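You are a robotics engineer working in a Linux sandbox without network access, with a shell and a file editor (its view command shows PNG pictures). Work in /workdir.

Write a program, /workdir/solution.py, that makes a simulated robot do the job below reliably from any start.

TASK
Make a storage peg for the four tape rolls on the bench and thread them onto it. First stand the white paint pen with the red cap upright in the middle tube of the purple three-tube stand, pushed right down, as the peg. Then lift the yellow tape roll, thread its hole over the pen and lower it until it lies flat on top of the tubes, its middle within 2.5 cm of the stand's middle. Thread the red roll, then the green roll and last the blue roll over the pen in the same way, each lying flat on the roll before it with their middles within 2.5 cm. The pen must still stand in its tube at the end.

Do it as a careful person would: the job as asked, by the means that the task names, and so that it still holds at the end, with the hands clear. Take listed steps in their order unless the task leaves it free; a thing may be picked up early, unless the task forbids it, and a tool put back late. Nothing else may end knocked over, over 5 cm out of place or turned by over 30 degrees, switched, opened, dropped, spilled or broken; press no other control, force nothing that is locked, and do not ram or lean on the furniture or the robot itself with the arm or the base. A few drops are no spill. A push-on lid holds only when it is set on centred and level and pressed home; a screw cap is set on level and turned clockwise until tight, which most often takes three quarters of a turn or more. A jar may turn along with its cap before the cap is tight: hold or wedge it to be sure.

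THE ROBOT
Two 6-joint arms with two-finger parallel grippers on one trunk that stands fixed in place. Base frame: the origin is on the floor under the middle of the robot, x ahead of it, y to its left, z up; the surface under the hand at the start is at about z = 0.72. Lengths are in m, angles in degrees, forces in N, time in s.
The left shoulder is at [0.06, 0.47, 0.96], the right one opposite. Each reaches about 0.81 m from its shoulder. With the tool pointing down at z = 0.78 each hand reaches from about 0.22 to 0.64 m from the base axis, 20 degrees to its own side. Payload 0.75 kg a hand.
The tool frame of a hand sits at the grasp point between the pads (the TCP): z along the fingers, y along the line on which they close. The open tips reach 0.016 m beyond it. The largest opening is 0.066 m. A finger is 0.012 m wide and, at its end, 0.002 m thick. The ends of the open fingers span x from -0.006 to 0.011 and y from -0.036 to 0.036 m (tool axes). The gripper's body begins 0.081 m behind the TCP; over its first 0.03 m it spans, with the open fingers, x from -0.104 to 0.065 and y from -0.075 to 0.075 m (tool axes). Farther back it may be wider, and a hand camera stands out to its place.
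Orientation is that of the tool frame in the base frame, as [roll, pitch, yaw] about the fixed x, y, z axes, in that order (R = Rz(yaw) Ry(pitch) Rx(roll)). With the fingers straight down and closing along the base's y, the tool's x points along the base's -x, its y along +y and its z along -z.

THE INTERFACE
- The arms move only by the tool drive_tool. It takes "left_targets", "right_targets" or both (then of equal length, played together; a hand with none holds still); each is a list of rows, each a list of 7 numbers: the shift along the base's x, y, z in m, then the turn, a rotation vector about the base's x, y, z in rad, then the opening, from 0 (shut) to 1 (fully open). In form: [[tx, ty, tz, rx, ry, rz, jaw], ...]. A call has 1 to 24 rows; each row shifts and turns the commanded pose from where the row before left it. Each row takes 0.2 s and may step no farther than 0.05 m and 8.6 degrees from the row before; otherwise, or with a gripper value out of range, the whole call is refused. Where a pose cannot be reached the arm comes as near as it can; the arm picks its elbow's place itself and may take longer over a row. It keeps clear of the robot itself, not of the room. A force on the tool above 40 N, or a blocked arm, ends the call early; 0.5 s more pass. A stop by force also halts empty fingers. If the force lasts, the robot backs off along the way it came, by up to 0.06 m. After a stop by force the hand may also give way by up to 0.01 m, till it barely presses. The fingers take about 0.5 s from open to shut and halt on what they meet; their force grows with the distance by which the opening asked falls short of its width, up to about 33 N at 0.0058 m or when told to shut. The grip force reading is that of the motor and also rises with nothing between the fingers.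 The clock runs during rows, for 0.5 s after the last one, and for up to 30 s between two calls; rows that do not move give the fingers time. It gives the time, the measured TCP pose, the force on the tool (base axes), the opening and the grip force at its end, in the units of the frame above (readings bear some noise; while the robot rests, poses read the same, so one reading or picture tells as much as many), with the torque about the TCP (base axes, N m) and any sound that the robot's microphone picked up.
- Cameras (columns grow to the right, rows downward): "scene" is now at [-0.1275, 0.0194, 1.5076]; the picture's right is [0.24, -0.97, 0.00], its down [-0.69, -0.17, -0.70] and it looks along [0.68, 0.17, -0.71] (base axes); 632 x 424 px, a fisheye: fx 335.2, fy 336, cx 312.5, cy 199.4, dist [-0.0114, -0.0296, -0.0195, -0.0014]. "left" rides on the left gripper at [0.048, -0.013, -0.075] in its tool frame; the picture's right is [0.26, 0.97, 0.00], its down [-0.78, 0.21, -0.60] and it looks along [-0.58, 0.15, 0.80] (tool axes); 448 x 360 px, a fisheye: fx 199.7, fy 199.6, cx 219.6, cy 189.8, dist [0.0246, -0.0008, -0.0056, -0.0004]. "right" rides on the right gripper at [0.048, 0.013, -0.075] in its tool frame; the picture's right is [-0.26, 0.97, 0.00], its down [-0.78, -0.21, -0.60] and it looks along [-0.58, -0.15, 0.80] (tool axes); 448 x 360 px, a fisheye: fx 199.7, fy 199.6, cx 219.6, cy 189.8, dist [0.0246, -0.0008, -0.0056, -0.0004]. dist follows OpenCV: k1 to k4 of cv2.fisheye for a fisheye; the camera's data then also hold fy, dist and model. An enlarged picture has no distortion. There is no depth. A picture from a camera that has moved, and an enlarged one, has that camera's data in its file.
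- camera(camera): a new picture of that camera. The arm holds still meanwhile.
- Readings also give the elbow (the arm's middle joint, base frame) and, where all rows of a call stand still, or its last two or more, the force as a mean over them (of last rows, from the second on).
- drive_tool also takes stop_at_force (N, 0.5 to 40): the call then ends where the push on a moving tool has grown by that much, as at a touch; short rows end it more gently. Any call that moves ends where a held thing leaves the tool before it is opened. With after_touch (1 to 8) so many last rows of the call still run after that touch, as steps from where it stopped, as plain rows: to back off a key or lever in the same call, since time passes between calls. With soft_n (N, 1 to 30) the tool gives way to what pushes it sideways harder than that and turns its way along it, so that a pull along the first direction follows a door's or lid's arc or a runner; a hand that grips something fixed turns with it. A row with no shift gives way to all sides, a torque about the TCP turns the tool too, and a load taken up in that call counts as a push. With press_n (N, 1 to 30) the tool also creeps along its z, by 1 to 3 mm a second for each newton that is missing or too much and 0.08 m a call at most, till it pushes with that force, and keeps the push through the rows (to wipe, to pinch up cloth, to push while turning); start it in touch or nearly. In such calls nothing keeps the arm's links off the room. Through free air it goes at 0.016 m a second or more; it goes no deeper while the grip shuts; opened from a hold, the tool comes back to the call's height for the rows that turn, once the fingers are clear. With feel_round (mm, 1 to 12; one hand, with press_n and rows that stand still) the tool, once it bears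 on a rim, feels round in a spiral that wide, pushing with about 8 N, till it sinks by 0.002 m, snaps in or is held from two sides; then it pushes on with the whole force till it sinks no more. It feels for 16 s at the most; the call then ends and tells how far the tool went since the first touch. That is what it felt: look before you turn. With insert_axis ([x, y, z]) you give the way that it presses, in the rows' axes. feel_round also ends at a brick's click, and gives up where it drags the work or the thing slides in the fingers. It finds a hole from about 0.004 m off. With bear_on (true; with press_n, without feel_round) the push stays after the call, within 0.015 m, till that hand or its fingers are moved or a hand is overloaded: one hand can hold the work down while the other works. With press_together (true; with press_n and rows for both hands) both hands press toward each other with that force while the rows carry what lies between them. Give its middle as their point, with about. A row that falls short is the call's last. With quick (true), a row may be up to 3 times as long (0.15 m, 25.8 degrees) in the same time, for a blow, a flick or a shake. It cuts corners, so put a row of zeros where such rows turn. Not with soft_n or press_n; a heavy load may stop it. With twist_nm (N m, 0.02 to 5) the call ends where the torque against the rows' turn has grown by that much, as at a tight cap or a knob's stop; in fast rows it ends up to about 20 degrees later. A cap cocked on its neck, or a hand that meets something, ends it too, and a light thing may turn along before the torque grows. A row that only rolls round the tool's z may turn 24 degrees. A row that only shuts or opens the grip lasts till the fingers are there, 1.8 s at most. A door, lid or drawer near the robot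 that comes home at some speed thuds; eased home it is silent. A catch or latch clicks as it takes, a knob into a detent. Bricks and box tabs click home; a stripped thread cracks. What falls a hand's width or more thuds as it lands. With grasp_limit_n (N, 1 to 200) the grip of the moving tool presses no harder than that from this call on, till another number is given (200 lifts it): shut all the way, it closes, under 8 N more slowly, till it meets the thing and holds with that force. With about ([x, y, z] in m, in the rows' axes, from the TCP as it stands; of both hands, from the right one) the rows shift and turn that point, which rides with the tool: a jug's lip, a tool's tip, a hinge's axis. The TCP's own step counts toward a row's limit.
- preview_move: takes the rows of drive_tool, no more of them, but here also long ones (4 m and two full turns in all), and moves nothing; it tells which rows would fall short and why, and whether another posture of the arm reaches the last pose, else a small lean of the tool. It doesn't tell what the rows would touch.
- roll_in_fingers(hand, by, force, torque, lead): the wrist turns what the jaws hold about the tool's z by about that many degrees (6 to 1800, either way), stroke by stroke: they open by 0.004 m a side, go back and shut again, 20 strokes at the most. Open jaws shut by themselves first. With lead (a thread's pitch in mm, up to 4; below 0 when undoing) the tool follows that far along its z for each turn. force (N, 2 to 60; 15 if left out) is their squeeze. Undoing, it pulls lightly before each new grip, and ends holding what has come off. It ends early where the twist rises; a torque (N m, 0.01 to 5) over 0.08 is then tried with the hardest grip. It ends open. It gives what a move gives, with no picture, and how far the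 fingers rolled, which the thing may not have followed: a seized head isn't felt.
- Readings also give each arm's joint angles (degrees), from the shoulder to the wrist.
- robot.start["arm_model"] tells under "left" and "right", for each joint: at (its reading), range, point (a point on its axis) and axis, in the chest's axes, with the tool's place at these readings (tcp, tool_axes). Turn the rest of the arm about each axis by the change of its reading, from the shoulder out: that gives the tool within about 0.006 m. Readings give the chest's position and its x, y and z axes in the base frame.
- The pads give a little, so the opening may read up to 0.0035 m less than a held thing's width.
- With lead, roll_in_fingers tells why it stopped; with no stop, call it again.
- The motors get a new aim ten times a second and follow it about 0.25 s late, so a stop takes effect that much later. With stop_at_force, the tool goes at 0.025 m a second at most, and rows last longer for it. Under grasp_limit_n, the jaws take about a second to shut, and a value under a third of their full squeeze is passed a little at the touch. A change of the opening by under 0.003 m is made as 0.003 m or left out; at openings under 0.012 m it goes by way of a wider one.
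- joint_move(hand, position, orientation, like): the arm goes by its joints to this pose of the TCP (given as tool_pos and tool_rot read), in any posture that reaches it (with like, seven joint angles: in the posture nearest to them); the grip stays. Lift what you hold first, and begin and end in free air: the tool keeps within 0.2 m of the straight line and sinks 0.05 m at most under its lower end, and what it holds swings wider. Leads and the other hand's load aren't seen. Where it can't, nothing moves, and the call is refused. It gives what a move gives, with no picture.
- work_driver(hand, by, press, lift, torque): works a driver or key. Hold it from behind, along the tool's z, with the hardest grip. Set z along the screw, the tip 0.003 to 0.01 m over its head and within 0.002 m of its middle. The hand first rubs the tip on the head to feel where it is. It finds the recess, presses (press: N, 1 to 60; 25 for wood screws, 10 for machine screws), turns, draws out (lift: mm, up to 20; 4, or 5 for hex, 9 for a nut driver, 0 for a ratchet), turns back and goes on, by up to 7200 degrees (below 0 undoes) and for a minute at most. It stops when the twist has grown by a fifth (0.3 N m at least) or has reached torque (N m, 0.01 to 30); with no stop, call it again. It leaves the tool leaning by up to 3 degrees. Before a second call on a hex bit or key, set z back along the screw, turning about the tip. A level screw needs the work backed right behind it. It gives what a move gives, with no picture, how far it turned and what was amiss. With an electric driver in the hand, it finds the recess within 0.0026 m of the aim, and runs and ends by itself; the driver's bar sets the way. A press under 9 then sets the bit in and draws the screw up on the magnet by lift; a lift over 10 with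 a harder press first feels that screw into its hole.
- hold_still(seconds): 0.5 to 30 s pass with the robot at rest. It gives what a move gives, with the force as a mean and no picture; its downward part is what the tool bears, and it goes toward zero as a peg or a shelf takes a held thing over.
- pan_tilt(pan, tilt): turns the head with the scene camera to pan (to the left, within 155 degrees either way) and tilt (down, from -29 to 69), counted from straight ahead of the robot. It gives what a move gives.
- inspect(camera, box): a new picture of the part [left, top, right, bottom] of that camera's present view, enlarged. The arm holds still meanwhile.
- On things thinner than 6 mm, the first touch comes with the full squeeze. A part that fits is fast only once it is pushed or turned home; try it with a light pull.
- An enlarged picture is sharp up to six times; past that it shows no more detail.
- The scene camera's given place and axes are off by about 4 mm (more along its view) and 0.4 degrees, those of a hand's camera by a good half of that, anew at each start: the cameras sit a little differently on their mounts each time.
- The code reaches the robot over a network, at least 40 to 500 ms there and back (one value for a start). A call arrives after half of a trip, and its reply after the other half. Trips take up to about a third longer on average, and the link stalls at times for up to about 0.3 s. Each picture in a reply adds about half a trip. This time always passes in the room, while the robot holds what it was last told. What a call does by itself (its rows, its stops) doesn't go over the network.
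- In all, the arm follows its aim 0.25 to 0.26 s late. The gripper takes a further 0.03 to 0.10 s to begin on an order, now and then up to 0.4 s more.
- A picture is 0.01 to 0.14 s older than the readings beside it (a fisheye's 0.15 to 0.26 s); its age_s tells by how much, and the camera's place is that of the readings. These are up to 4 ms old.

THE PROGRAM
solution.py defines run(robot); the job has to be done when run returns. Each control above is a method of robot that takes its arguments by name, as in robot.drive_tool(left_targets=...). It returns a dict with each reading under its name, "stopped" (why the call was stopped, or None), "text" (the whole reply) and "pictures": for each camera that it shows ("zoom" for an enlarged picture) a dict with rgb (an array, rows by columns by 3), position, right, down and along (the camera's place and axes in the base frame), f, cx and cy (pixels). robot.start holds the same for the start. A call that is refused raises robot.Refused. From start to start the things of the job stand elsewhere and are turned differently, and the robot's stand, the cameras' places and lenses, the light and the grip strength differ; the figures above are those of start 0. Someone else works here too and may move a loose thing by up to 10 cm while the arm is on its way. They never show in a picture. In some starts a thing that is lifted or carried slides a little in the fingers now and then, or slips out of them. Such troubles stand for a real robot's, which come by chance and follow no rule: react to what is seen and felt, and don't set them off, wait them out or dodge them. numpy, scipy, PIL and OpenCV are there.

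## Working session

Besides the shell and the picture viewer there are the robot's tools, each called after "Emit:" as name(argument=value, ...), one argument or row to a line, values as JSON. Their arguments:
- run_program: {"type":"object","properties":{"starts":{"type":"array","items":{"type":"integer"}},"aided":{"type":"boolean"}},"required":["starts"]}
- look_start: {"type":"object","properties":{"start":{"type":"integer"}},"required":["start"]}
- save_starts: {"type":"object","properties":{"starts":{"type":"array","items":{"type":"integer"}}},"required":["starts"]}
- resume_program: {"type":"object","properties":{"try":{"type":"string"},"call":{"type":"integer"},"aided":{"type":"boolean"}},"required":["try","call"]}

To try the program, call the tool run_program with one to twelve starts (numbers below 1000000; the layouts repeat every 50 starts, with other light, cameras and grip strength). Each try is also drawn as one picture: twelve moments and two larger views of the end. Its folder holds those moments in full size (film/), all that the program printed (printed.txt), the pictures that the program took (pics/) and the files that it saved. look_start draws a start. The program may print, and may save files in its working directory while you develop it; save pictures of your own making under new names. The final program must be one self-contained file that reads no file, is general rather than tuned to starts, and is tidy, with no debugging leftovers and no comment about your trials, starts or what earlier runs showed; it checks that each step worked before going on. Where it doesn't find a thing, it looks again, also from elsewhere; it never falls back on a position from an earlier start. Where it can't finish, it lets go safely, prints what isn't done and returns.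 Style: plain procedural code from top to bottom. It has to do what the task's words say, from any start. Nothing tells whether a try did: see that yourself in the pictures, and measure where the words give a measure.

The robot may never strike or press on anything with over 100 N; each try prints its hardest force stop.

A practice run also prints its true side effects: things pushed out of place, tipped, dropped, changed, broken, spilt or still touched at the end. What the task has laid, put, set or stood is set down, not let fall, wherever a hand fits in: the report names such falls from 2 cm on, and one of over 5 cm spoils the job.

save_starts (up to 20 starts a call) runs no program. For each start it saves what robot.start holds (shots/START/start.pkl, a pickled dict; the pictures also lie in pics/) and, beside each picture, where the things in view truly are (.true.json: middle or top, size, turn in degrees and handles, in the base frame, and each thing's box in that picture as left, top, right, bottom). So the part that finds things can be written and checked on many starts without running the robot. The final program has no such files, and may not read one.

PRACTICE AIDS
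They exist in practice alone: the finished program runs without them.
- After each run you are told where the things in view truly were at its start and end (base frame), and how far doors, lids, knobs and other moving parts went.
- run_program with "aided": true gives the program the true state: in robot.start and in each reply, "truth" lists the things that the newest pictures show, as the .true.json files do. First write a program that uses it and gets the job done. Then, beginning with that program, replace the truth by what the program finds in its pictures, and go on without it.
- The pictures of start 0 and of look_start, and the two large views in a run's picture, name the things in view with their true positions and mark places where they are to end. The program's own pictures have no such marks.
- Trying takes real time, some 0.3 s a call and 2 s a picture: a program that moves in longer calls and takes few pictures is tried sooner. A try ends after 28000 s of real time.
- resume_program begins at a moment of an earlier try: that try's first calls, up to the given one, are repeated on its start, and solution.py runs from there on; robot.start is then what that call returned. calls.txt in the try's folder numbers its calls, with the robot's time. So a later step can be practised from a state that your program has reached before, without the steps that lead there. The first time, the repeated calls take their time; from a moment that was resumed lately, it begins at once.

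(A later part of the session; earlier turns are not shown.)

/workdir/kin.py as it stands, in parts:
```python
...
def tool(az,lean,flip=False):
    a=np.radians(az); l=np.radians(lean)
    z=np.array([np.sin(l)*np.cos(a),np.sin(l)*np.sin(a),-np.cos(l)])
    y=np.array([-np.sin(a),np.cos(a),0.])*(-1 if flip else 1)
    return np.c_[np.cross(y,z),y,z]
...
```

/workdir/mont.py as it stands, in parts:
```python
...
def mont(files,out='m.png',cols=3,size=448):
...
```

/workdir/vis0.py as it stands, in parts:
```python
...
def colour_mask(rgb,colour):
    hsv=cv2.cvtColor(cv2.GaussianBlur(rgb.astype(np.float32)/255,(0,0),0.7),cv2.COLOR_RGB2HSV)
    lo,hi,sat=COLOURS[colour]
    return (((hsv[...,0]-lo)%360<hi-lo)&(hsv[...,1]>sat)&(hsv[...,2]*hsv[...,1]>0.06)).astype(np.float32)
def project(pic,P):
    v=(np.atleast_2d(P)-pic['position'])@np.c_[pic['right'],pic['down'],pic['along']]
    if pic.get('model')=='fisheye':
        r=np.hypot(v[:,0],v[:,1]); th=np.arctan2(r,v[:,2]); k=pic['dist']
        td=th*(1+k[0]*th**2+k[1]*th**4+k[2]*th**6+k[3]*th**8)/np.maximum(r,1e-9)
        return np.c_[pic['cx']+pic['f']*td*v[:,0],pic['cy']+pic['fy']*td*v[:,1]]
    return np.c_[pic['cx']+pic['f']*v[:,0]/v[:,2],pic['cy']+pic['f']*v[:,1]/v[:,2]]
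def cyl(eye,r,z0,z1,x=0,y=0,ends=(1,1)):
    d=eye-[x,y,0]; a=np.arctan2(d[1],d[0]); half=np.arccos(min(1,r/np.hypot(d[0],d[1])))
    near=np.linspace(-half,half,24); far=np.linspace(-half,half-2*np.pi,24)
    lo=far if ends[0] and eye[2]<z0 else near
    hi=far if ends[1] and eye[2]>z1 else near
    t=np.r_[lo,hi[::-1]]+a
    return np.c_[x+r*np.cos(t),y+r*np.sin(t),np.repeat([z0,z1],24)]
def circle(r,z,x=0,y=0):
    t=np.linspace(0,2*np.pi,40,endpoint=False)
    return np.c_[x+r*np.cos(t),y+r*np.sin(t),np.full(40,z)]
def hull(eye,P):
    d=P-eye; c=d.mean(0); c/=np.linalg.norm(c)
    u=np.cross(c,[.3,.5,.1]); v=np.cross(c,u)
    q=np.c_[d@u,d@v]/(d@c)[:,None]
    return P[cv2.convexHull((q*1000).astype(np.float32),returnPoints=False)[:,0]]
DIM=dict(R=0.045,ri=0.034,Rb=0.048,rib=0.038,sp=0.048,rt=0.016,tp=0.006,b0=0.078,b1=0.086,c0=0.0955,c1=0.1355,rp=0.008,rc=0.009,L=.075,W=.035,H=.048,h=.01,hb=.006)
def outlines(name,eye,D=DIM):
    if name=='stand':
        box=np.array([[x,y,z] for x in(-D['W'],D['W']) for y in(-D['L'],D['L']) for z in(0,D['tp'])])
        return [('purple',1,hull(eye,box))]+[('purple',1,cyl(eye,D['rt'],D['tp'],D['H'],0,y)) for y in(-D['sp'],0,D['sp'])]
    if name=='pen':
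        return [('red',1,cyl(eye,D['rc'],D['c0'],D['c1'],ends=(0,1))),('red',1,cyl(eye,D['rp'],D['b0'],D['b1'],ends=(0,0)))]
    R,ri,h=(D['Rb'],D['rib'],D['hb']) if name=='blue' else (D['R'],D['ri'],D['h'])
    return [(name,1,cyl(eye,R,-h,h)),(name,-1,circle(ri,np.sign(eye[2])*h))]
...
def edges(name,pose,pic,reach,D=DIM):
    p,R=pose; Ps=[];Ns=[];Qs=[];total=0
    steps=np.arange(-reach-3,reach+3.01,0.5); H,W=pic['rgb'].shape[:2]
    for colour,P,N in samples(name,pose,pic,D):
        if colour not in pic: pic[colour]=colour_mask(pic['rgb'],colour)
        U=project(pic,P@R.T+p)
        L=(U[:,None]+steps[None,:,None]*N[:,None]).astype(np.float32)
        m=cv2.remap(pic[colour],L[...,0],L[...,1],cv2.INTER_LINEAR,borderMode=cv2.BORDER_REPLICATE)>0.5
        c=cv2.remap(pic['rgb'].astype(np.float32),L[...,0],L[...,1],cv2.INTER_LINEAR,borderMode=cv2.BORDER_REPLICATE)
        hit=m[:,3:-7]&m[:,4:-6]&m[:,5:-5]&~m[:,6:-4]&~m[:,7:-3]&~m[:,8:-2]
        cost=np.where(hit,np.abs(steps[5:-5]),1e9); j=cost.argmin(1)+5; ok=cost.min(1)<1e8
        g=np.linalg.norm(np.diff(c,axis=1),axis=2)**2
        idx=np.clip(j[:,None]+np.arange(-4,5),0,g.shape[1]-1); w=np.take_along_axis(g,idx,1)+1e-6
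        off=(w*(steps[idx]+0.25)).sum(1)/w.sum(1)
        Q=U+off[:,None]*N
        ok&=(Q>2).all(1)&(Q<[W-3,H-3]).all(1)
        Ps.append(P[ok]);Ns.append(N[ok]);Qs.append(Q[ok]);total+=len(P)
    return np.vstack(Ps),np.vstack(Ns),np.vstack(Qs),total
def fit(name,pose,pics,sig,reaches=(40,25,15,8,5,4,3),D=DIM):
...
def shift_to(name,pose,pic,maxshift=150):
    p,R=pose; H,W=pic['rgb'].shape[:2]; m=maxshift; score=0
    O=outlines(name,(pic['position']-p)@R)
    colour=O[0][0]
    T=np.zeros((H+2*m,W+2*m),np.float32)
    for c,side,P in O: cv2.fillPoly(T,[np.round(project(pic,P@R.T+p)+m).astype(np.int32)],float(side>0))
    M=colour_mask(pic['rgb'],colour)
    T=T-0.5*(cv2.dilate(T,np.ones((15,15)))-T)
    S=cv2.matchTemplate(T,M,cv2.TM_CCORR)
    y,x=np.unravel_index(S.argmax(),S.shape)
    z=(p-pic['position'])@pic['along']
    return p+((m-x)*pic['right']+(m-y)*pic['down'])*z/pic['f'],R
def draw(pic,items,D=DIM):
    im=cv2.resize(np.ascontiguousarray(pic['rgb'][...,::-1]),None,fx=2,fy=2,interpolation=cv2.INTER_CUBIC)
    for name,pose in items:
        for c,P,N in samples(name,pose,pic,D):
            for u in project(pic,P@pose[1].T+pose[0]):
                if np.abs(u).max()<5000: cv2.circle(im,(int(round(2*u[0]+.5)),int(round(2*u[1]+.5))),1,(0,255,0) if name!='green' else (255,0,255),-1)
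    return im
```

```bash
cd /workdir; cat > aik.py <<'E'
import numpy as np
from scipy.spatial.transform import Rotation as Rot
def joints(hand,p,R):
    sg=1 if hand=='right' else -1
    w=p-0.2*R[:,2]-[0.06,-0.47*sg,0.96]
    a=np.hypot(0.0595,0.3); b=0.3; D=np.linalg.norm(w); off=np.arctan2(0.0595,0.3)
    q1=np.arctan2(w[1],w[0])
    c=lambda x:np.arccos(np.clip(x,-1,1))
    q2=np.arctan2(np.hypot(w[0],w[1]),w[2])-c((a*a+D*D-b*b)/(2*a*D))-off
    q4=np.pi-c((a*a+b*b-D*D)/(2*a*b))+off
    M=Rot.from_euler('ZY',[q1,q2+q4]).as_matrix().T@R
    q5,q6,q7=Rot.from_matrix(M).as_euler('ZYZ')
    return np.degrees([sg*q1,q2,q4,sg*q5,q6,sg*q7]),D
E
cat > t2.py <<'E'
from aik import *; import re,pickle
from kin import tool
np.set_printoptions(precision=1,suppress=True,linewidth=200)
seq=[(0,0),(0,0),(35,10),(50,10),(50,15),(50,30),(20,0),(0,0),(10,10),(35,10),(50,15),(50,30),(20,0)]
for s in (1,3,4):
    prev={}
    for line,(az,lean) in zip(open(f'runs/006_start{s}/printed.txt'),seq):
        h='left' if 'left' in line else 'right'
        v=[np.array(re.split('[ ,]+',x.strip()),float) for x in re.findall(r'\[(.*?)\]',line)]
        qc,D=joints(h,v[0],tool(az*(1 if h=='right' else -1),lean)); q=np.delete(v[-1],2)
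        print(s,h[0],'D%.2f'%D,qc,'move',qc-prev.get(h,qc),'err',q-qc); prev[h]=qc
E
python3 t2.py
cat > t3.py <<'E'
from vis0 import *; import pickle; from mont import mont
from scipy.optimize import least_squares
np.set_printoptions(precision=1,suppress=True,linewidth=200)
data=[]
for s in (1,2,3,4):
    L=pickle.load(open(f'runs/006_start{s}/log.pkl','rb')); P=pickle.load(open(f'runs/006_start{s}/P.pkl','rb'))
    TP={k:(v,np.eye(3)) for k,v in P.items()}; TP['stand']=(P['stand']-[0,0,.024],np.eye(3)); TP['pen']=(P['pen']+[.0615,0,0],Rot.from_euler('y',-90,degrees=True).as_matrix())
    for l in L:
        if 'model' not in l['pic']: data.append((s,l['cam'],l['tag'],l['pic'],TP[l['tag']]))
D=dict(DIM); D.update(ri=0.035,rib=0.037)
for rnd in range(3):
    F=[]
    for s,cam,n,pic,p0 in data:
        p,sup,sd,rms=fit(n,shift_to(n,p0,pic),[pic],[.02]*3+[.1 if cam!='scene' else .007]*3,D=D); F.append((p,sup,rms))
    groups={('red','yellow','green'):['ri','h'],('blue',):['rib','hb'],('stand',):['sp','rt','tp','W','H'],('pen',):['b0','b1','c0','rc','rp']}
    for names,keys in groups.items():
        sel=[(d,f) for d,f in zip(data,F) if d[2] in names and d[1]!='scene']
        def cost(D):
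            c=0
            for (s,cam,n,pic,p0),(p,_,_) in sel:
                pp,sup,sd,rms=fit(n,p,[pic],[.02]*3+[.1]*3,reaches=(4,3),D=D)
                Pp,N,Q,t=edges(n,pp,pic,4,D); r=((project(pic,Pp@pp[1].T+pp[0])-Q)*N).sum(1)
                c+=np.mean(np.log1p((r/0.7)**2))
            return c/len(sel)
        for k in keys:
            e=0.0004; cs=[cost({**D,k:D[k]+d}) for d in(-e,0,e)]
            den=cs[0]-2*cs[1]+cs[2]
            D[k]+=float(np.clip(e*(cs[0]-cs[2])/(2*den),-2*e,2*e)) if den>0 else e*np.sign(cs[0]-cs[2])
    print({k:round(v*1000,2) for k,v in D.items()},flush=True)
for (s,cam,n,pic,p0),(p,sup,rms) in zip(data,F):
    print(s,cam,n,int(pic['f']),(p[0]-p0[0])*1000,np.degrees(Rot.from_matrix(p[1]@p0[1].T).as_rotvec()),round(sup,2),round(rms,2))
pickle.dump((data,F,D),open('cal.pkl','wb'))
E
time python3 t3.py
```

```text
1 l D0.34 [ -7.1 -21.  122.8  -0.   78.2  -7.1] move [0. 0. 0. 0. 0. 0.] err [-0.2  0.3 -0.6  0.1  0.8 -0.4]
1 r D0.34 [  4.8 -21.2 122.9   0.   78.2   4.8] move [0. 0. 0. 0. 0. 0.] err [-0.7  0.4 -1.5  1.1  2.1 -1. ]
1 r D0.43 [ 41.2  25.4 102.   -1.6  42.6   7.3] move [ 36.4  46.6 -20.9  -1.6 -35.6   2.5] err [-0.6 -1.4  1.3  1.8  0.5 -1.5]
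1 r D0.45 [63.7 28.8 95.2 -3.3 46.4 15.8] move [22.5  3.3 -6.9 -1.7  3.8  8.5] err [-0.4 -1.4  1.1  1.6  0.1 -1.5]
1 r D0.54 [56.8 43.3 64.2 -2.1 57.7  7.7] move [ -7.   14.5 -31.    1.2  11.3  -8.1] err [-0.4 -0.7  0.7  1.6  0.5 -1.3]
1 r D0.52 [55.7 40.4 71.3 -4.5 38.6  8.5] move [ -1.1  -2.9   7.1  -2.5 -19.1   0.8] err [-0.4  1.6  0.   2.5  0.8 -2.3]
1 r D0.59 [67.6 61.9 34.3  0.  83.8 47.6] move [ 12.   21.5 -37.    4.5  45.3  39.2] err [-0.1 -2.3  3.8  0.1 -1.9 -0.1]
1 r D0.34 [  4.8 -21.2 122.9   0.   78.2   4.8] move [-62.9 -83.   88.7  -0.   -5.6 -42.9] err [-0.7  0.3 -0.4  1.1  1.3 -1. ]
1 l D0.29 [  0.6   5.1 134.    3.1  31.1 -11.9] move [  7.8  26.1  11.2   3.1 -47.1  -4.8] err [-0.  -1.3 -0.3  0.7  0.8 -0.5]
1 l D0.28 [ 44.1   4.2 135.3  -3.1  30.7  11.6] move [43.4 -0.9  1.3 -6.2 -0.4 23.5] err [ 0.  -1.   0.4 -0.   0.1  0.3]
1 l D0.44 [47.1 24.3 98.2  1.1 42.5 -3.6] move [  3.1  20.1 -37.1   4.2  11.9 -15.1] err [-0.1 -0.9  1.   0.2 -0.3  0.1]
1 l D0.42 [ 45.4  22.9 102.5   5.5  24.8  -9. ] move [ -1.8  -1.4   4.3   4.4 -17.7  -5.4] err [-0.1  0.5  0.2  1.1  0.3 -1.2]
1 l D0.45 [59.8 30.1 95.1 -0.  54.8 39.8] move [14.5  7.2 -7.4 -5.5 30.  48.9] err [-0.1 -1.   1.1 -0.8 -0.4  0.3]
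3 l D0.34 [ -7.1 -21.  122.8  -0.   78.2  -7.1] move [0. 0. 0. 0. 0. 0.] err [-0.1  0.6 -0.8  0.4  0.6 -0.2]
3 r D0.34 [  4.8 -21.2 122.9   0.   78.2   4.8] move [0. 0. 0. 0. 0. 0.] err [-0.7  0.2 -1.   0.8  1.3 -1. ]
3 r D0.39 [ 35.7  20.9 109.9  -0.2  39.1   0.8] move [ 30.9  42.1 -13.   -0.2 -39.1  -4. ] err [-0.8 -1.3  0.9  2.2  0.8 -2.2]
3 r D0.38 [ 53.8  17.6 114.6  -1.1  37.9   4.6] move [18.2 -3.4  4.6 -0.9 -1.3  3.9] err [-0.9  0.3  0.2  2.3  0.7 -2.6]
3 r D0.60 [55.7 60.4 31.3 -1.5 73.4  6. ] move [  1.9  42.8 -83.3  -0.5  35.5   1.3] err [-0.4 -1.5  2.9  1.3 -1.1 -0.7]
3 r D0.58 [54.7 54.  45.4 -3.  50.8  6. ] move [ -1.   -6.4  14.1  -1.5 -22.7   0. ] err [-0.1  1.5  1.2  1.6 -0.2 -1.1]
3 r D0.55 [65.7 47.8 61.7  0.  70.4 45.7] move [10.9 -6.1 16.3  3.  19.7 39.6] err [-0.2  0.6  2.3  0.2 -1.8 -0.4]
3 r D0.34 [  4.8 -21.2 122.9   0.   78.2   4.8] move [-60.9 -69.   61.2  -0.    7.8 -40.9] err [-1.  -0.  -0.3  1.2  1.5 -1.3]
3 l D0.44 [24.1 27.  98.3 -3.4 45.  16.3] move [ 31.2  48.  -24.5  -3.4 -33.2  23.4] err [-0.3 -0.9  1.3  0.6 -0.2 -0.6]
3 l D0.25 [ 43.2  -1.3 142.8  -3.   28.7  10.7] move [ 19.1 -28.4  44.5   0.5 -16.3  -5.6] err [-0.5 -0.4 -0.1  1.3  0.8 -1.7]
3 l D0.44 [ 39.7  24.5  97.9   3.9  42.9 -12.8] move [ -3.5  25.8 -44.8   6.9  14.2 -23.5] err [-0.2 -0.8  0.9  0.7 -0.1 -0.6]
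3 l D0.43 [ 37.7  23.3 101.8  14.   26.2 -23.3] move [ -2.   -1.1   3.8  10.1 -16.7 -10.5] err [-0.3  0.4 -0.1  1.6  0.7 -1.6]
3 l D0.49 [62.8 37.2 81.9  0.  60.9 42.8] move [ 25.1  13.9 -19.9 -14.   34.7  66. ] err [ 0.  -0.8  1.3 -0.6 -0.9  0.1]
4 l D0.34 [ -7.1 -21.  122.8  -0.   78.2  -7.1] move [0. 0. 0. 0. 0. 0.] err [-0.1  0.5 -0.8  0.8  0.3 -0.2]
4 r D0.34 [  4.8 -21.2 122.9   0.   78.2   4.8] move [0. 0. 0. 0. 0. 0.] err [-1.1  0.5 -1.3  0.9  1.1 -1.1]
4 r D0.39 [ 35.7  20.9 109.9  -0.2  39.1   0.8] move [ 30.9  42.1 -13.   -0.2 -39.1  -4. ] err [-0.6 -1.6  1.7  2.1  0.2 -1.8]
4 r D0.35 [ 48.4  14.3 119.9   0.5  35.8  -1.9] move [12.8 -6.6 10.   0.6 -3.4 -2.7] err [-0.7  0.1  0.2  2.   1.3 -2.1]
4 r D0.48 [52.1 31.1 86.3 -0.7 47.6  2.5] move [  3.7  16.8 -33.6  -1.2  11.8   4.4] err [-0.7 -1.2  1.2  1.9  0.1 -1.7]
4 r D0.46 [50.7 29.3 91.4 -0.7 29.3  1.2] move [ -1.4  -1.9   5.1   0.1 -18.3  -1.4] err [-0.4  0.6  0.   2.7  0.8 -2.7]
4 r D0.55 [65.7 47.8 61.7  0.  70.4 45.7] move [ 15.   18.6 -29.7   0.7  41.1  44.5] err [-0.4 -1.8  2.7  0.2 -1.3 -0.5]
4 r D0.34 [  4.8 -21.2 122.9   0.   78.2   4.8] move [-60.9 -69.   61.2  -0.    7.8 -40.9] err [-1.   0.1 -0.7  1.1  1.4 -1.1]
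4 l D0.32 [ 13.9   9.6 127.4  -1.2  33.1   4.8] move [ 21.   30.5   4.6  -1.2 -45.1  12. ] err [-0.1 -1.2  0.5  1.2  0.7 -1.1]
4 l D0.30 [ 43.1   6.8 131.5  -2.7  31.8  10.3] move [29.3 -2.8  4.2 -1.4 -1.3  5.4] err [-1.  -0.5  0.6  2.   0.3 -2.7]
4 l D0.49 [53.4 33.7 81.8 -1.2 49.6  4. ] move [ 10.3  26.9 -49.7   1.5  17.8  -6.3] err [-0.2 -0.2  0.5  1.  -0.2 -0.6]
4 l D0.48 [52.1 31.6 87.2 -2.  31.2  3.5] move [ -1.3  -2.    5.4  -0.8 -18.4  -0.6] err [ 0.   1.8 -0.2  1.3  0.1 -1.3]
4 l D0.49 [62.8 37.2 81.9  0.  60.9 42.8] move [10.7  5.6 -5.3  2.  29.7 39.3] err [-0.2 -0.9  0.9 -0.1 -0.4 -0.3]
{'R': 45.0, 'ri': 35.05, 'Rb': 48.0, 'rib': 37.8, 'sp': 48.8, 'rt': 15.2, 'tp': 5.2, 'b0': 77.73, 'b1': 85.64, 'c0': np.float64(95.1), 'c1': 135.5, 'rp': 8.06, 'rc': 8.57, 'L': 75.0, 'W': np.float64(34.6), 'H': 48.1, 'h': 9.95, 'hb': 6.48}
{'R': 45.0, 'ri': 35.05, 'Rb': 48.0, 'rib': 37.48, 'sp': np.float64(49.2), 'rt': 16.0, 'tp': 5.26, 'b0': np.float64(77.33), 'b1': 85.71, 'c0': np.float64(95.65), 'c1': 135.5, 'rp': 8.1, 'rc': 8.58, 'L': 75.0, 'W': np.float64(34.4), 'H': 47.49, 'h': 9.95, 'hb': 6.06}
{'R': 45.0, 'ri': 35.05, 'Rb': 48.0, 'rib': 37.45, 'sp': np.float64(50.0), 'rt': 15.2, 'tp': 5.28, 'b0': np.float64(77.05), 'b1': 85.79, 'c0': np.float64(95.64), 'c1': 135.5, 'rp': 8.16, 'rc': 8.58, 'L': 75.0, 'W': np.float64(34.45), 'H': 47.59, 'h': 9.94, 'hb': 6.04}
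1 scene stand 2357 [ 1.  -2.2 -4.1] [-0.1 -0.1  0. ] 0.39 0.54
1 scene pen 2357 [-1.8 -2.4  0. ] [ 0.   0.  -0.1] 0.96 0.44
1 scene red 2357 [-0.6 -2.2 -3.2] [-0.1  0.1  0. ] 1.0 0.35
1 scene blue 2357 [ 0.8 -3.  -4.7] [-0.1  0.1 -0. ] 0.98 0.26
1 scene yellow 2357 [-0.8 -1.8 -3.3] [-0.1  0.1  0. ] 1.0 0.28
1 scene green 2357 [-0.1 -1.  -5. ] [-0.1  0.1 -0. ] 1.0 0.31
1 right blue 577 [-1.7  8.6  5.3] [ 2.3 -0.9  0.2] 1.0 0.31
1 right red 574 [-6.  10.6  6.5] [2.7 0.1 1.7] 1.0 0.32
1 right stand 403 [-3.5 12.   7.7] [ 3.1 -1.2  1.5] 0.5 0.45
1 right stand 258 [-2.   8.3  8.4] [ 2.6 -1.9  1.1] 0.54 0.47
1 right pen 344 [-7.  13.8  5.2] [0.  1.5 1.7] 0.97 0.36
1 left green 554 [-5.3 -0.2 -3. ] [-0.6  2.2 -1.6] 1.0 0.36
1 left yellow 557 [-1.5  9.6 -3.1] [1.2 1.8 0.7] 1.0 0.28
1 left stand 398 [-1.4  9.7 -4.6] [ 0.3  0.9 -0.7] 0.51 0.38
1 left stand 269 [-0.4  9.7 -5.2] [ 0.4  0.8 -0.6] 0.53 0.34
1 left pen 337 [-0.3  9.5 -0.9] [-0.   2.2 -0.3] 0.95 0.33
2 scene stand 2357 [7.2 1.4 6.1] [ 0.1 -0.3 -0.2] 0.38 0.52
2 scene pen 2357 [4.3 1.7 8.2] [-0.   0.  -0.1] 0.95 0.46
2 scene red 2357 [4.  1.3 6.6] [ 0.1 -0.2 -0. ] 1.0 0.29
2 scene blue 2357 [ 5.  -0.   5.4] [-0.  -0.3  0. ] 0.99 0.26
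2 scene yellow 2357 [5.5 2.  7.3] [ 0.  -0.2 -0. ] 0.99 0.25
2 scene green 2357 [6.5 1.5 7.7] [ 0.  -0.3 -0. ] 1.0 0.27
2 right blue 571 [-3.6 -0.8 -4.4] [0.  2.4 0.2] 1.0 0.3
2 right red 565 [-2.4 -3.7 -3.1] [-0.6  2.2 -1.3] 1.0 0.32
2 right stand 392 [-2.1 -5.4 -3.8] [ 0.1  1.3 -0.2] 0.51 0.39
2 right stand 246 [-0.8 -5.1 -4. ] [-0.1  1.4 -0.5] 0.52 0.38
2 right pen 302 [-1.6 -9.  -1.9] [-0.   2.4 -0.8] 0.95 0.35
2 left green 568 [-2.8  0.7 -0.2] [-1.1  0.7 -0.9] 1.0 0.31
2 left yellow 560 [-2.6  2.5  0.2] [-0.7  0.8 -0.3] 1.0 0.3
2 left stand 397 [-2.   1.9 -0.2] [-1.5  0.1  1.1] 0.52 0.42
2 left stand 271 [-2.3  2.3  0.3] [-1.4  0.2  1.2] 0.54 0.39
2 left pen 342 [-3.3  4.1  2.2] [-0.   0.6  1.4] 0.98 0.3
3 scene stand 2357 [-1.1  5.7 -6.4] [0.  0.  0.1] 0.41 0.55
3 scene pen 2357 [-4.4  4.4 -0.7] [ 0.  0. -0.] 0.97 0.53
3 scene red 2357 [-2.6  4.5 -5.2] [ 0.2  0.3 -0. ] 1.0 0.33
3 scene blue 2357 [-0.5  4.1 -8.3] [ 0.1  0.2 -0. ] 0.98 0.25
3 scene yellow 2357 [-4.3  5.  -2.9] [0.1 0.2 0. ] 0.98 0.31
3 scene green 2357 [-3.2  6.2 -5.4] [ 0.1  0.2 -0. ] 1.0 0.28
3 right blue 573 [-1.1 -0.3  1.9] [ 2.6  0.8 -1.5] 1.0 0.37
3 right red 554 [-1.5 -0.5  3. ] [2.4 1.2 2.6] 1.0 0.32
3 right stand 396 [-3.4  3.5  3.5] [ 3.3  1.2 -1.1] 0.5 0.4
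3 right stand 255 [-1.1  0.9  3.7] [ 3.1  1.1 -1.7] 0.52 0.41
3 right pen 307 [-5.7 -1.6  1.8] [-0.   2.7 -2.2] 0.98 0.35
3 left green 561 [ 3.7 -0.6 -1.3] [ 4.8 -1.5  0.5] 1.0 0.31
3 left yellow 554 [ 3.6 -2.5 -1.5] [ 3.1 -2.3  1.6] 1.0 0.26
3 left stand 399 [ 2.2 -0.3 -5.2] [ 3.8 -3.9 -7.1] 0.51 0.42
3 left stand 273 [-0.4  0.6 -6.2] [ 4.1 -4.  -7.1] 0.52 0.39
3 left pen 335 [ 8.4 -6.6  0.5] [ 0.  -1.  -6.5] 0.96 0.27
4 scene stand 2357 [-3.4  5.6 -5.6] [ 0.  -0.   0.1] 0.38 0.52
4 scene pen 2357 [-5.   5.3 -2.7] [ 0.  -0.  -0.1] 0.97 0.48
4 scene red 2357 [-4.1  5.  -5.7] [ 0.1  0.3 -0. ] 1.0 0.33
4 scene blue 2357 [-2.8  4.7 -7.7] [0.1 0.3 0. ] 0.99 0.26
4 scene yellow 2357 [-5.5  5.9 -3.6] [ 0.1  0.3 -0. ] 1.0 0.26
4 scene green 2357 [-4.9  6.8 -4.9] [0.  0.2 0. ] 1.0 0.29
4 right blue 584 [-4.7 -0.5 -0.7] [1.1 1.4 0.1] 0.98 0.32
4 right red 564 [-5.  -2.5 -0.1] [ 0.8  1.5 -1. ] 1.0 0.31
4 right stand 404 [-5.  -1.2 -1. ] [1.5 0.7 0.1] 0.53 0.42
4 right stand 268 [-2.7 -3.4 -0.9] [ 1.   0.3 -0.3] 0.53 0.37
4 right pen 347 [-5.9 -0.9 -1.8] [0.  3.4 0.2] 0.97 0.35
4 left green 570 [ 0.6  0.6 -1.6] [0.7 0.2 0.3] 1.0 0.34
4 left yellow 562 [ 0.2  1.3 -1.8] [ 0.7 -0.3  1. ] 1.0 0.3
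4 left stand 393 [ 1.9  0.7 -2.2] [ 0.1 -1.5 -4.3] 0.5 0.39
4 left stand 256 [ 4.8  4.  -1.6] [ 0.7 -2.2 -3.8] 0.53 0.35
4 left pen 343 [ 1.  -1.6 -1.8] [-0.1  1.3 -4. ] 0.99 0.34
real	0m27.807s
user	0m27.171s
sys	0m0.833s
```

```bash
cd /workdir; cat > t4.py <<'E'
from vis0 import *; import pickle; from mont import mont
from scipy.optimize import least_squares
data,F,D=pickle.load(open('cal.pkl','rb'))
D.update(sp=.05,rt=.0158,tp=.006,W=.0348,H=.048)
sel=[(d,f) for d,f in zip(data,F) if d[2]=='stand']
ims=[]
for (s,cam,n,pic,p0),(p,_,_) in sel[:3]+sel[5:8]:
    p,sup,sd,rms=fit(n,p,[pic],[.02]*3+[.1]*3,reaches=(8,5,4,3),D=D)
    g=dict(pic); g['rgb']=(255*(pic['rgb']/255)**0.6).astype(np.uint8)
    im=draw(g,[(n,p)],D)
    for y in(-.05,0,.05):
        for u in project(pic,circle(.011,.048,0,y)@p[1].T+p[0]): cv2.circle(im,(int(round(2*u[0]+.5)),int(round(2*u[1]+.5))),1,(0,255,255),-1)
    u=project(pic,p[0]+[0,0,.02])[0]*2; x,y=np.clip(u-[320,250],0,[896-640,896-500]).astype(int)
    ims.append(im[y:y+500,x:x+640])
mont(ims,cols=2,size=800)
E
python3 t4.py
```

```text
(no output)
```

View /workdir/m.png

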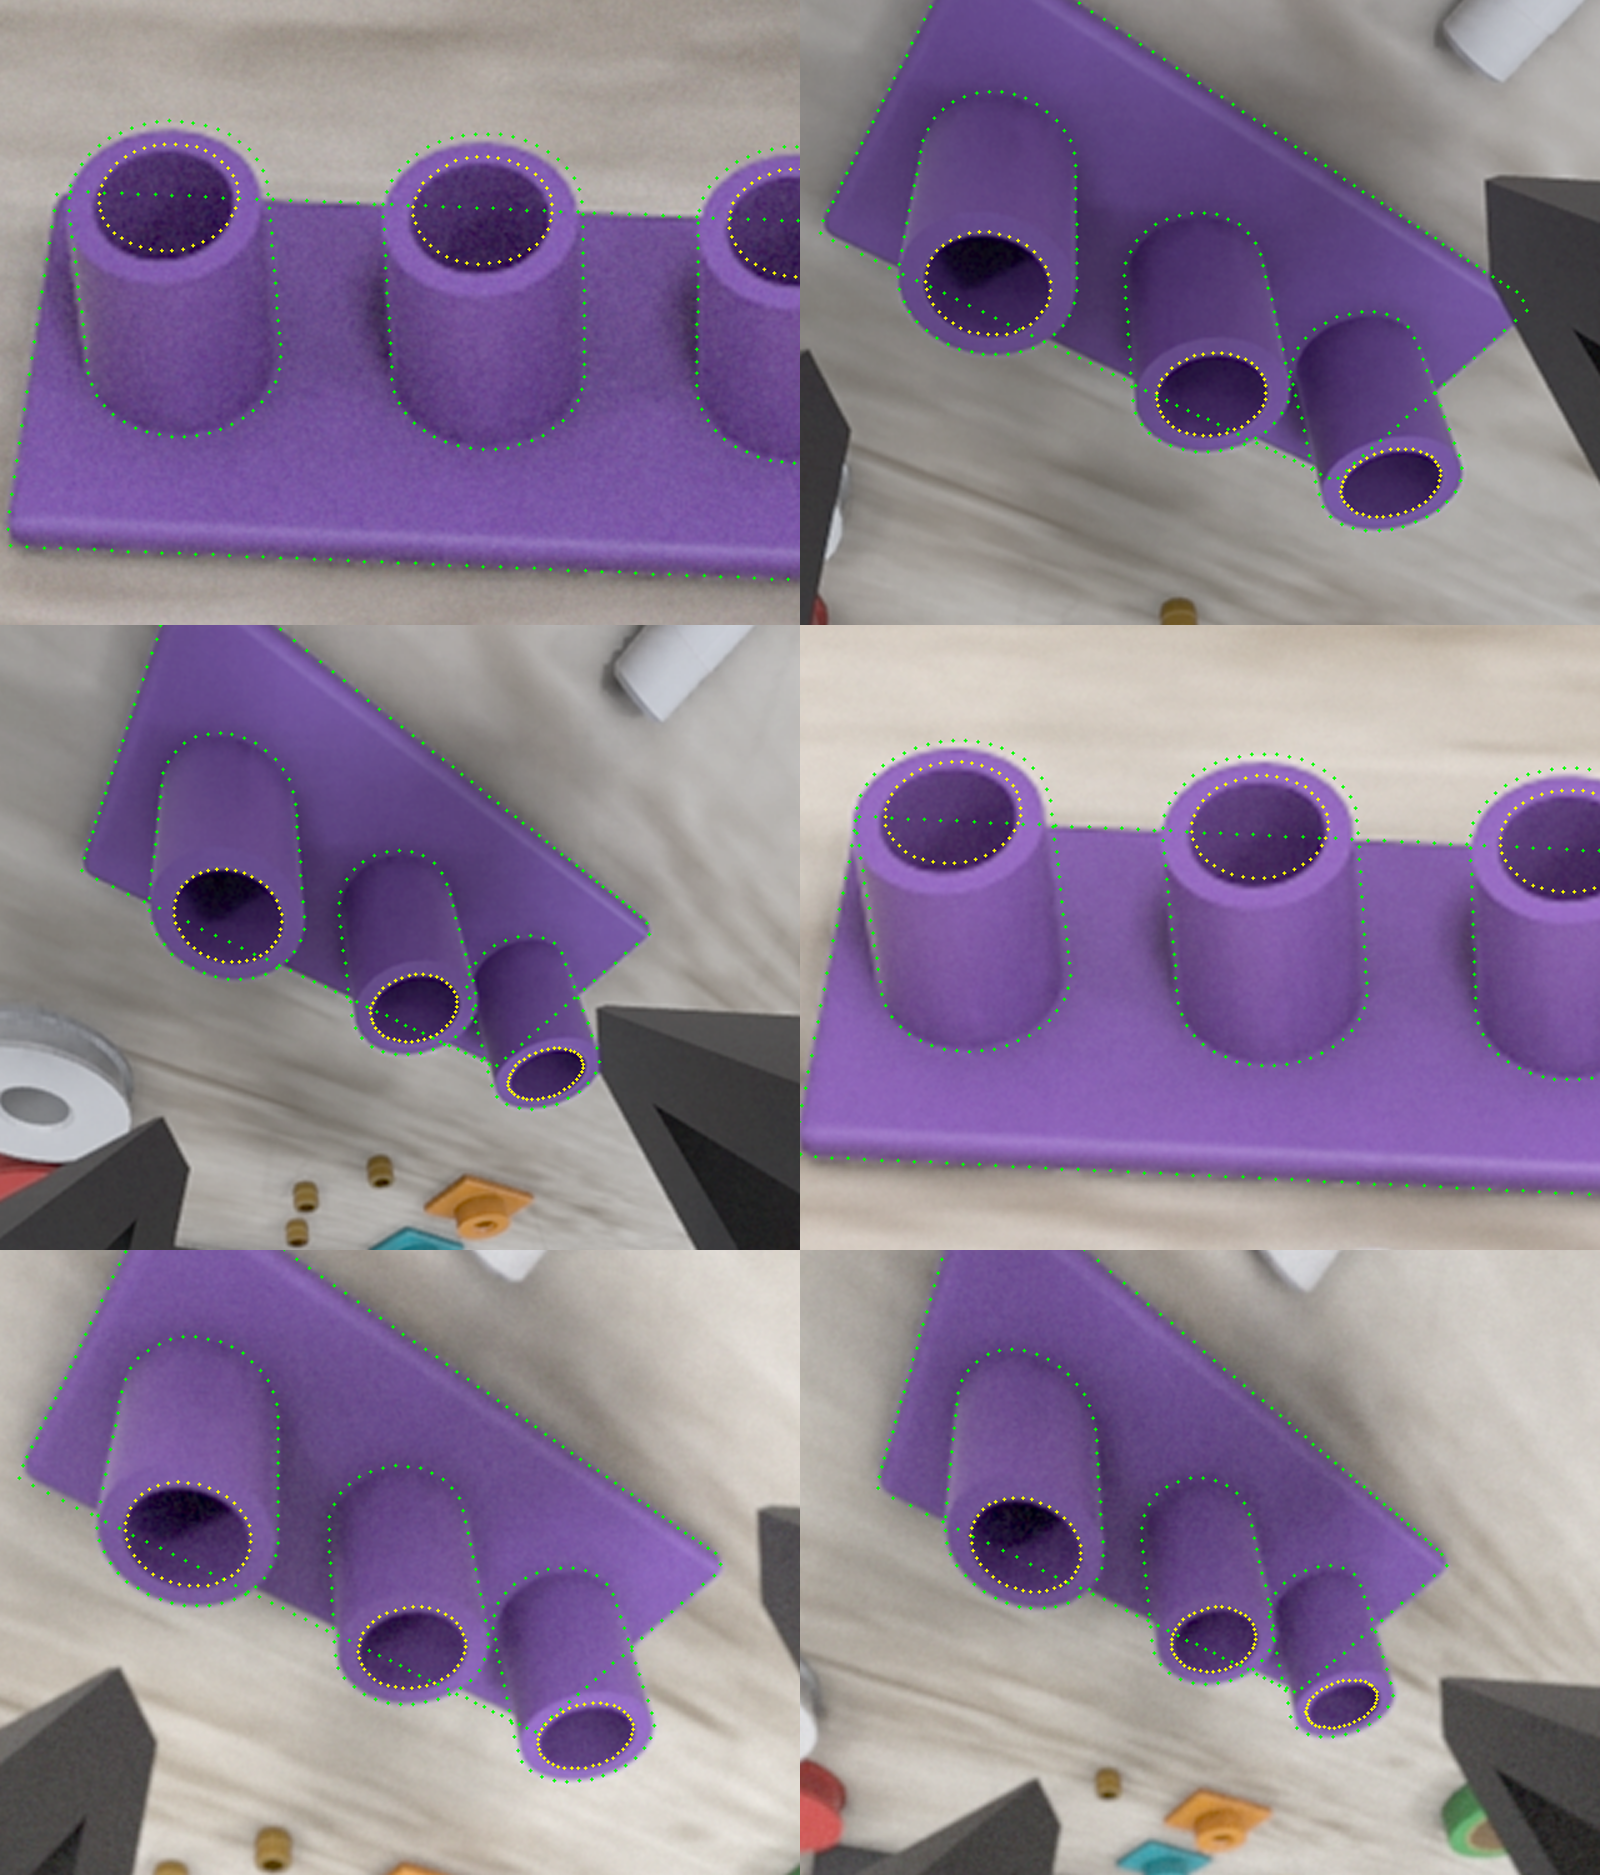

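```bash
cd /workdir; python3 - <<'E'
s=open('vis0.py').read()
s=s.replace("""        box=np.array([[x,y,z] for x in(-D['W'],D['W']) for y in(-D['L'],D['L']) for z in(0,D['tp'])])
        return [('purple',1,hull(eye,box))]+[('purple',1,cyl(eye,D['rt'],D['tp'],D['H'],0,y)) for y in(-D['sp'],0,D['sp'])]""",
"""        ro=D['ro']
        box=np.array([[x,y,z] for x in(ro-D['W'],D['W']-ro) for y in(ro-D['L'],D['L']-ro) for z in(ro,D['tp']-ro)])
        ball=np.array([[np.cos(a)*np.cos(b),np.sin(a)*np.cos(b),np.sin(b)] for a in np.arange(12)*np.pi/6 for b in np.arange(-3,4)*np.pi/6])
        box=(box[:,None]+ro*ball).reshape(-1,3)
        return [('purple',1,hull(eye,box))]+[('purple',1,cyl(eye,D['rt'],D['tp'],D['H'],0,y)) for y in(-D['sp'],0,D['sp'])]+[(None,-1,circle(D['rh'],D['H'],0,y)) for y in(-D['sp'],0,D['sp'])]""")
s=s.replace("""ends=(0,0)))]""","""ends=(0,0))),(None,1,cyl(eye,D['rp'],D['e0'],D['b0'],ends=(1,0),r0=D['re']))]""")
s=s.replace("def cyl(eye,r,z0,z1,x=0,y=0,ends=(1,1)):","def cyl(eye,r,z0,z1,x=0,y=0,ends=(1,1),r0=None):")
s=s.replace("    t=np.r_[lo,hi[::-1]]+a\n","    t=np.r_[lo,hi[::-1]]+a; r=np.repeat([r0 or r,r],24)\n")
s=s.replace("DIM=dict(R=0.045,ri=0.034,Rb=0.048,rib=0.038,sp=0.048,rt=0.016,tp=0.006,b0=0.078,b1=0.086,c0=0.0955,c1=0.1355,rp=0.008,rc=0.009,","DIM=dict(ro=0.002,rh=0.011,e0=0.,re=0.0078,R=0.045,ri=0.03505,Rb=0.048,rib=0.03745,sp=0.05,rt=0.0158,tp=0.007,b0=0.0775,b1=0.0857,c0=0.0955,c1=0.1355,rp=0.008,rc=0.0086,")
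s=s.replace("""        if colour not in pic: pic[colour]=colour_mask(pic['rgb'],colour)
""","""        if colour is None and reach>10: continue
        if colour and colour not in pic: pic[colour]=colour_mask(pic['rgb'],colour)
""")
s=s.replace("""        m=cv2.remap(pic[colour],L[...,0],L[...,1],cv2.INTER_LINEAR,borderMode=cv2.BORDER_REPLICATE)>0.5
""","")
s=s.replace("""        hit=m[:,3:-7]&m[:,4:-6]&m[:,5:-5]&~m[:,6:-4]&~m[:,7:-3]&~m[:,8:-2]
""","""        if colour:
            m=cv2.remap(pic[colour],L[...,0],L[...,1],cv2.INTER_LINEAR,borderMode=cv2.BORDER_REPLICATE)>0.5
            hit=m[:,3:-7]&m[:,4:-6]&m[:,5:-5]&~m[:,6:-4]&~m[:,7:-3]&~m[:,8:-2]
        else:
            d=c[:,7:-3]-c[:,4:-6]; st=np.linalg.norm(d,axis=2)+2*np.abs(d[...,0]-d[...,2])
            hit=(st>=st.max(1,keepdims=True))&(st>12)
""")
s=s.replace("    for c,side,P in O: cv2","    for c,side,P in O:\n        if c: cv2")
open('vis0.py','w').write(s)
E
cat > t5.py <<'E'
from vis0 import *; import pickle; from mont import mont
data,F,_=pickle.load(open('cal.pkl','rb'))
D=dict(DIM)
groups={'stand':['rh','rt','tp','W','H','ro','L'],'pen':['b0','b1','c0','rc','rp','e0','re']}
for name,keys in groups.items():
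    sel=[[d,f[0]] for d,f in zip(data,F) if d[2]==name]
    def cost(D,keep=False):
        c=0
        for x in sel:
            (s,cam,n,pic,p0),p=x
            pp,sup,sd,rms=fit(n,p,[pic],[.02]*3+[.1 if cam!='scene' else .007]*3,reaches=(8,5,3) if keep else (3,),D=D)
            if keep: x[1]=pp
            Pp,N,Q,t=edges(n,pp,pic,3,D); r=((project(pic,Pp@pp[1].T+pp[0])-Q)*N).sum(1)
            c+=np.mean(np.log1p((r/0.7)**2))
        return c/len(sel)
    for rnd in range(7):
        c=cost(D,True)
        for k in keys:
            e=0.0003 if k!='ro' else 0.0004; cs=[cost({**D,k:D[k]+d}) for d in(-e,0,e)]
            den=cs[0]-2*cs[1]+cs[2]
            D[k]+=float(np.clip(e*(cs[0]-cs[2])/(2*den),-2*e,2*e)) if den>0 else float(e*np.sign(cs[0]-cs[2]))
        print(round(c,3),{k:round(D[k]*1000,2) for k in keys},flush=True)
    ims=[]
    for (s,cam,n,pic,p0),p in (sel[:2]+sel[5:6] if name=='stand' else sel[:3]):
        im=draw(pic,[(n,p)],D); ims.append(im)
    mont(ims,out=f'm_{name}.png',cols=3,size=640)
cv2.imwrite('m.png',np.vstack([cv2.imread(f'm_{n}.png') for n in groups]))
E
time python3 t5.py
```

```text
0.346 {'rh': 11.05, 'rt': 15.26, 'tp': 6.4, 'W': 34.84, 'H': 47.4, 'ro': 2.03, 'L': 74.85}
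0.188 {'rh': 11.02, 'rt': 15.37, 'tp': 6.47, 'W': 34.8, 'H': 47.29, 'ro': 2.05, 'L': 74.8}
0.173 {'rh': 11.0, 'rt': 15.37, 'tp': 6.54, 'W': 34.78, 'H': 47.25, 'ro': 2.06, 'L': 74.77}
0.169 {'rh': 11.0, 'rt': 15.37, 'tp': 6.63, 'W': 34.75, 'H': 47.27, 'ro': 2.09, 'L': 74.75}
0.169 {'rh': 11.0, 'rt': 15.37, 'tp': 6.73, 'W': 34.73, 'H': 47.27, 'ro': 2.12, 'L': 74.73}
0.168 {'rh': 11.0, 'rt': 15.37, 'tp': 6.83, 'W': 34.71, 'H': 47.32, 'ro': 2.15, 'L': 74.72}
0.168 {'rh': 11.01, 'rt': 15.37, 'tp': 6.98, 'W': 34.69, 'H': 47.43, 'ro': 2.18, 'L': 74.72}
0.41 {'b0': 77.5, 'b1': 85.88, 'c0': 95.69, 'rc': 8.6, 'rp': 8.13, 'e0': -0.17, 're': 7.88}
0.36 {'b0': 77.54, 'b1': 86.04, 'c0': 95.98, 'rc': 8.6, 'rp': 8.14, 'e0': -0.47, 're': 7.92}
0.339 {'b0': 77.58, 'b1': 86.18, 'c0': 95.87, 'rc': 8.57, 'rp': 8.2, 'e0': -0.54, 're': 7.99}
0.325 {'b0': 77.5, 'b1': 86.15, 'c0': 95.95, 'rc': 8.57, 'rp': 8.26, 'e0': -0.24, 're': 8.16}
0.269 {'b0': 77.46, 'b1': 86.13, 'c0': 95.96, 'rc': 8.59, 'rp': 8.22, 'e0': -0.35, 're': 8.13}
0.254 {'b0': 77.44, 'b1': 86.1, 'c0': 95.97, 'rc': 8.59, 'rp': 8.21, 'e0': -0.05, 're': 8.13}
0.254 {'b0': 77.46, 'b1': 86.12, 'c0': 95.97, 'rc': 8.59, 'rp': 8.19, 'e0': -0.11, 're': 8.14}
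real	1m3.746s
user	1m0.919s
sys	0m2.322s
```

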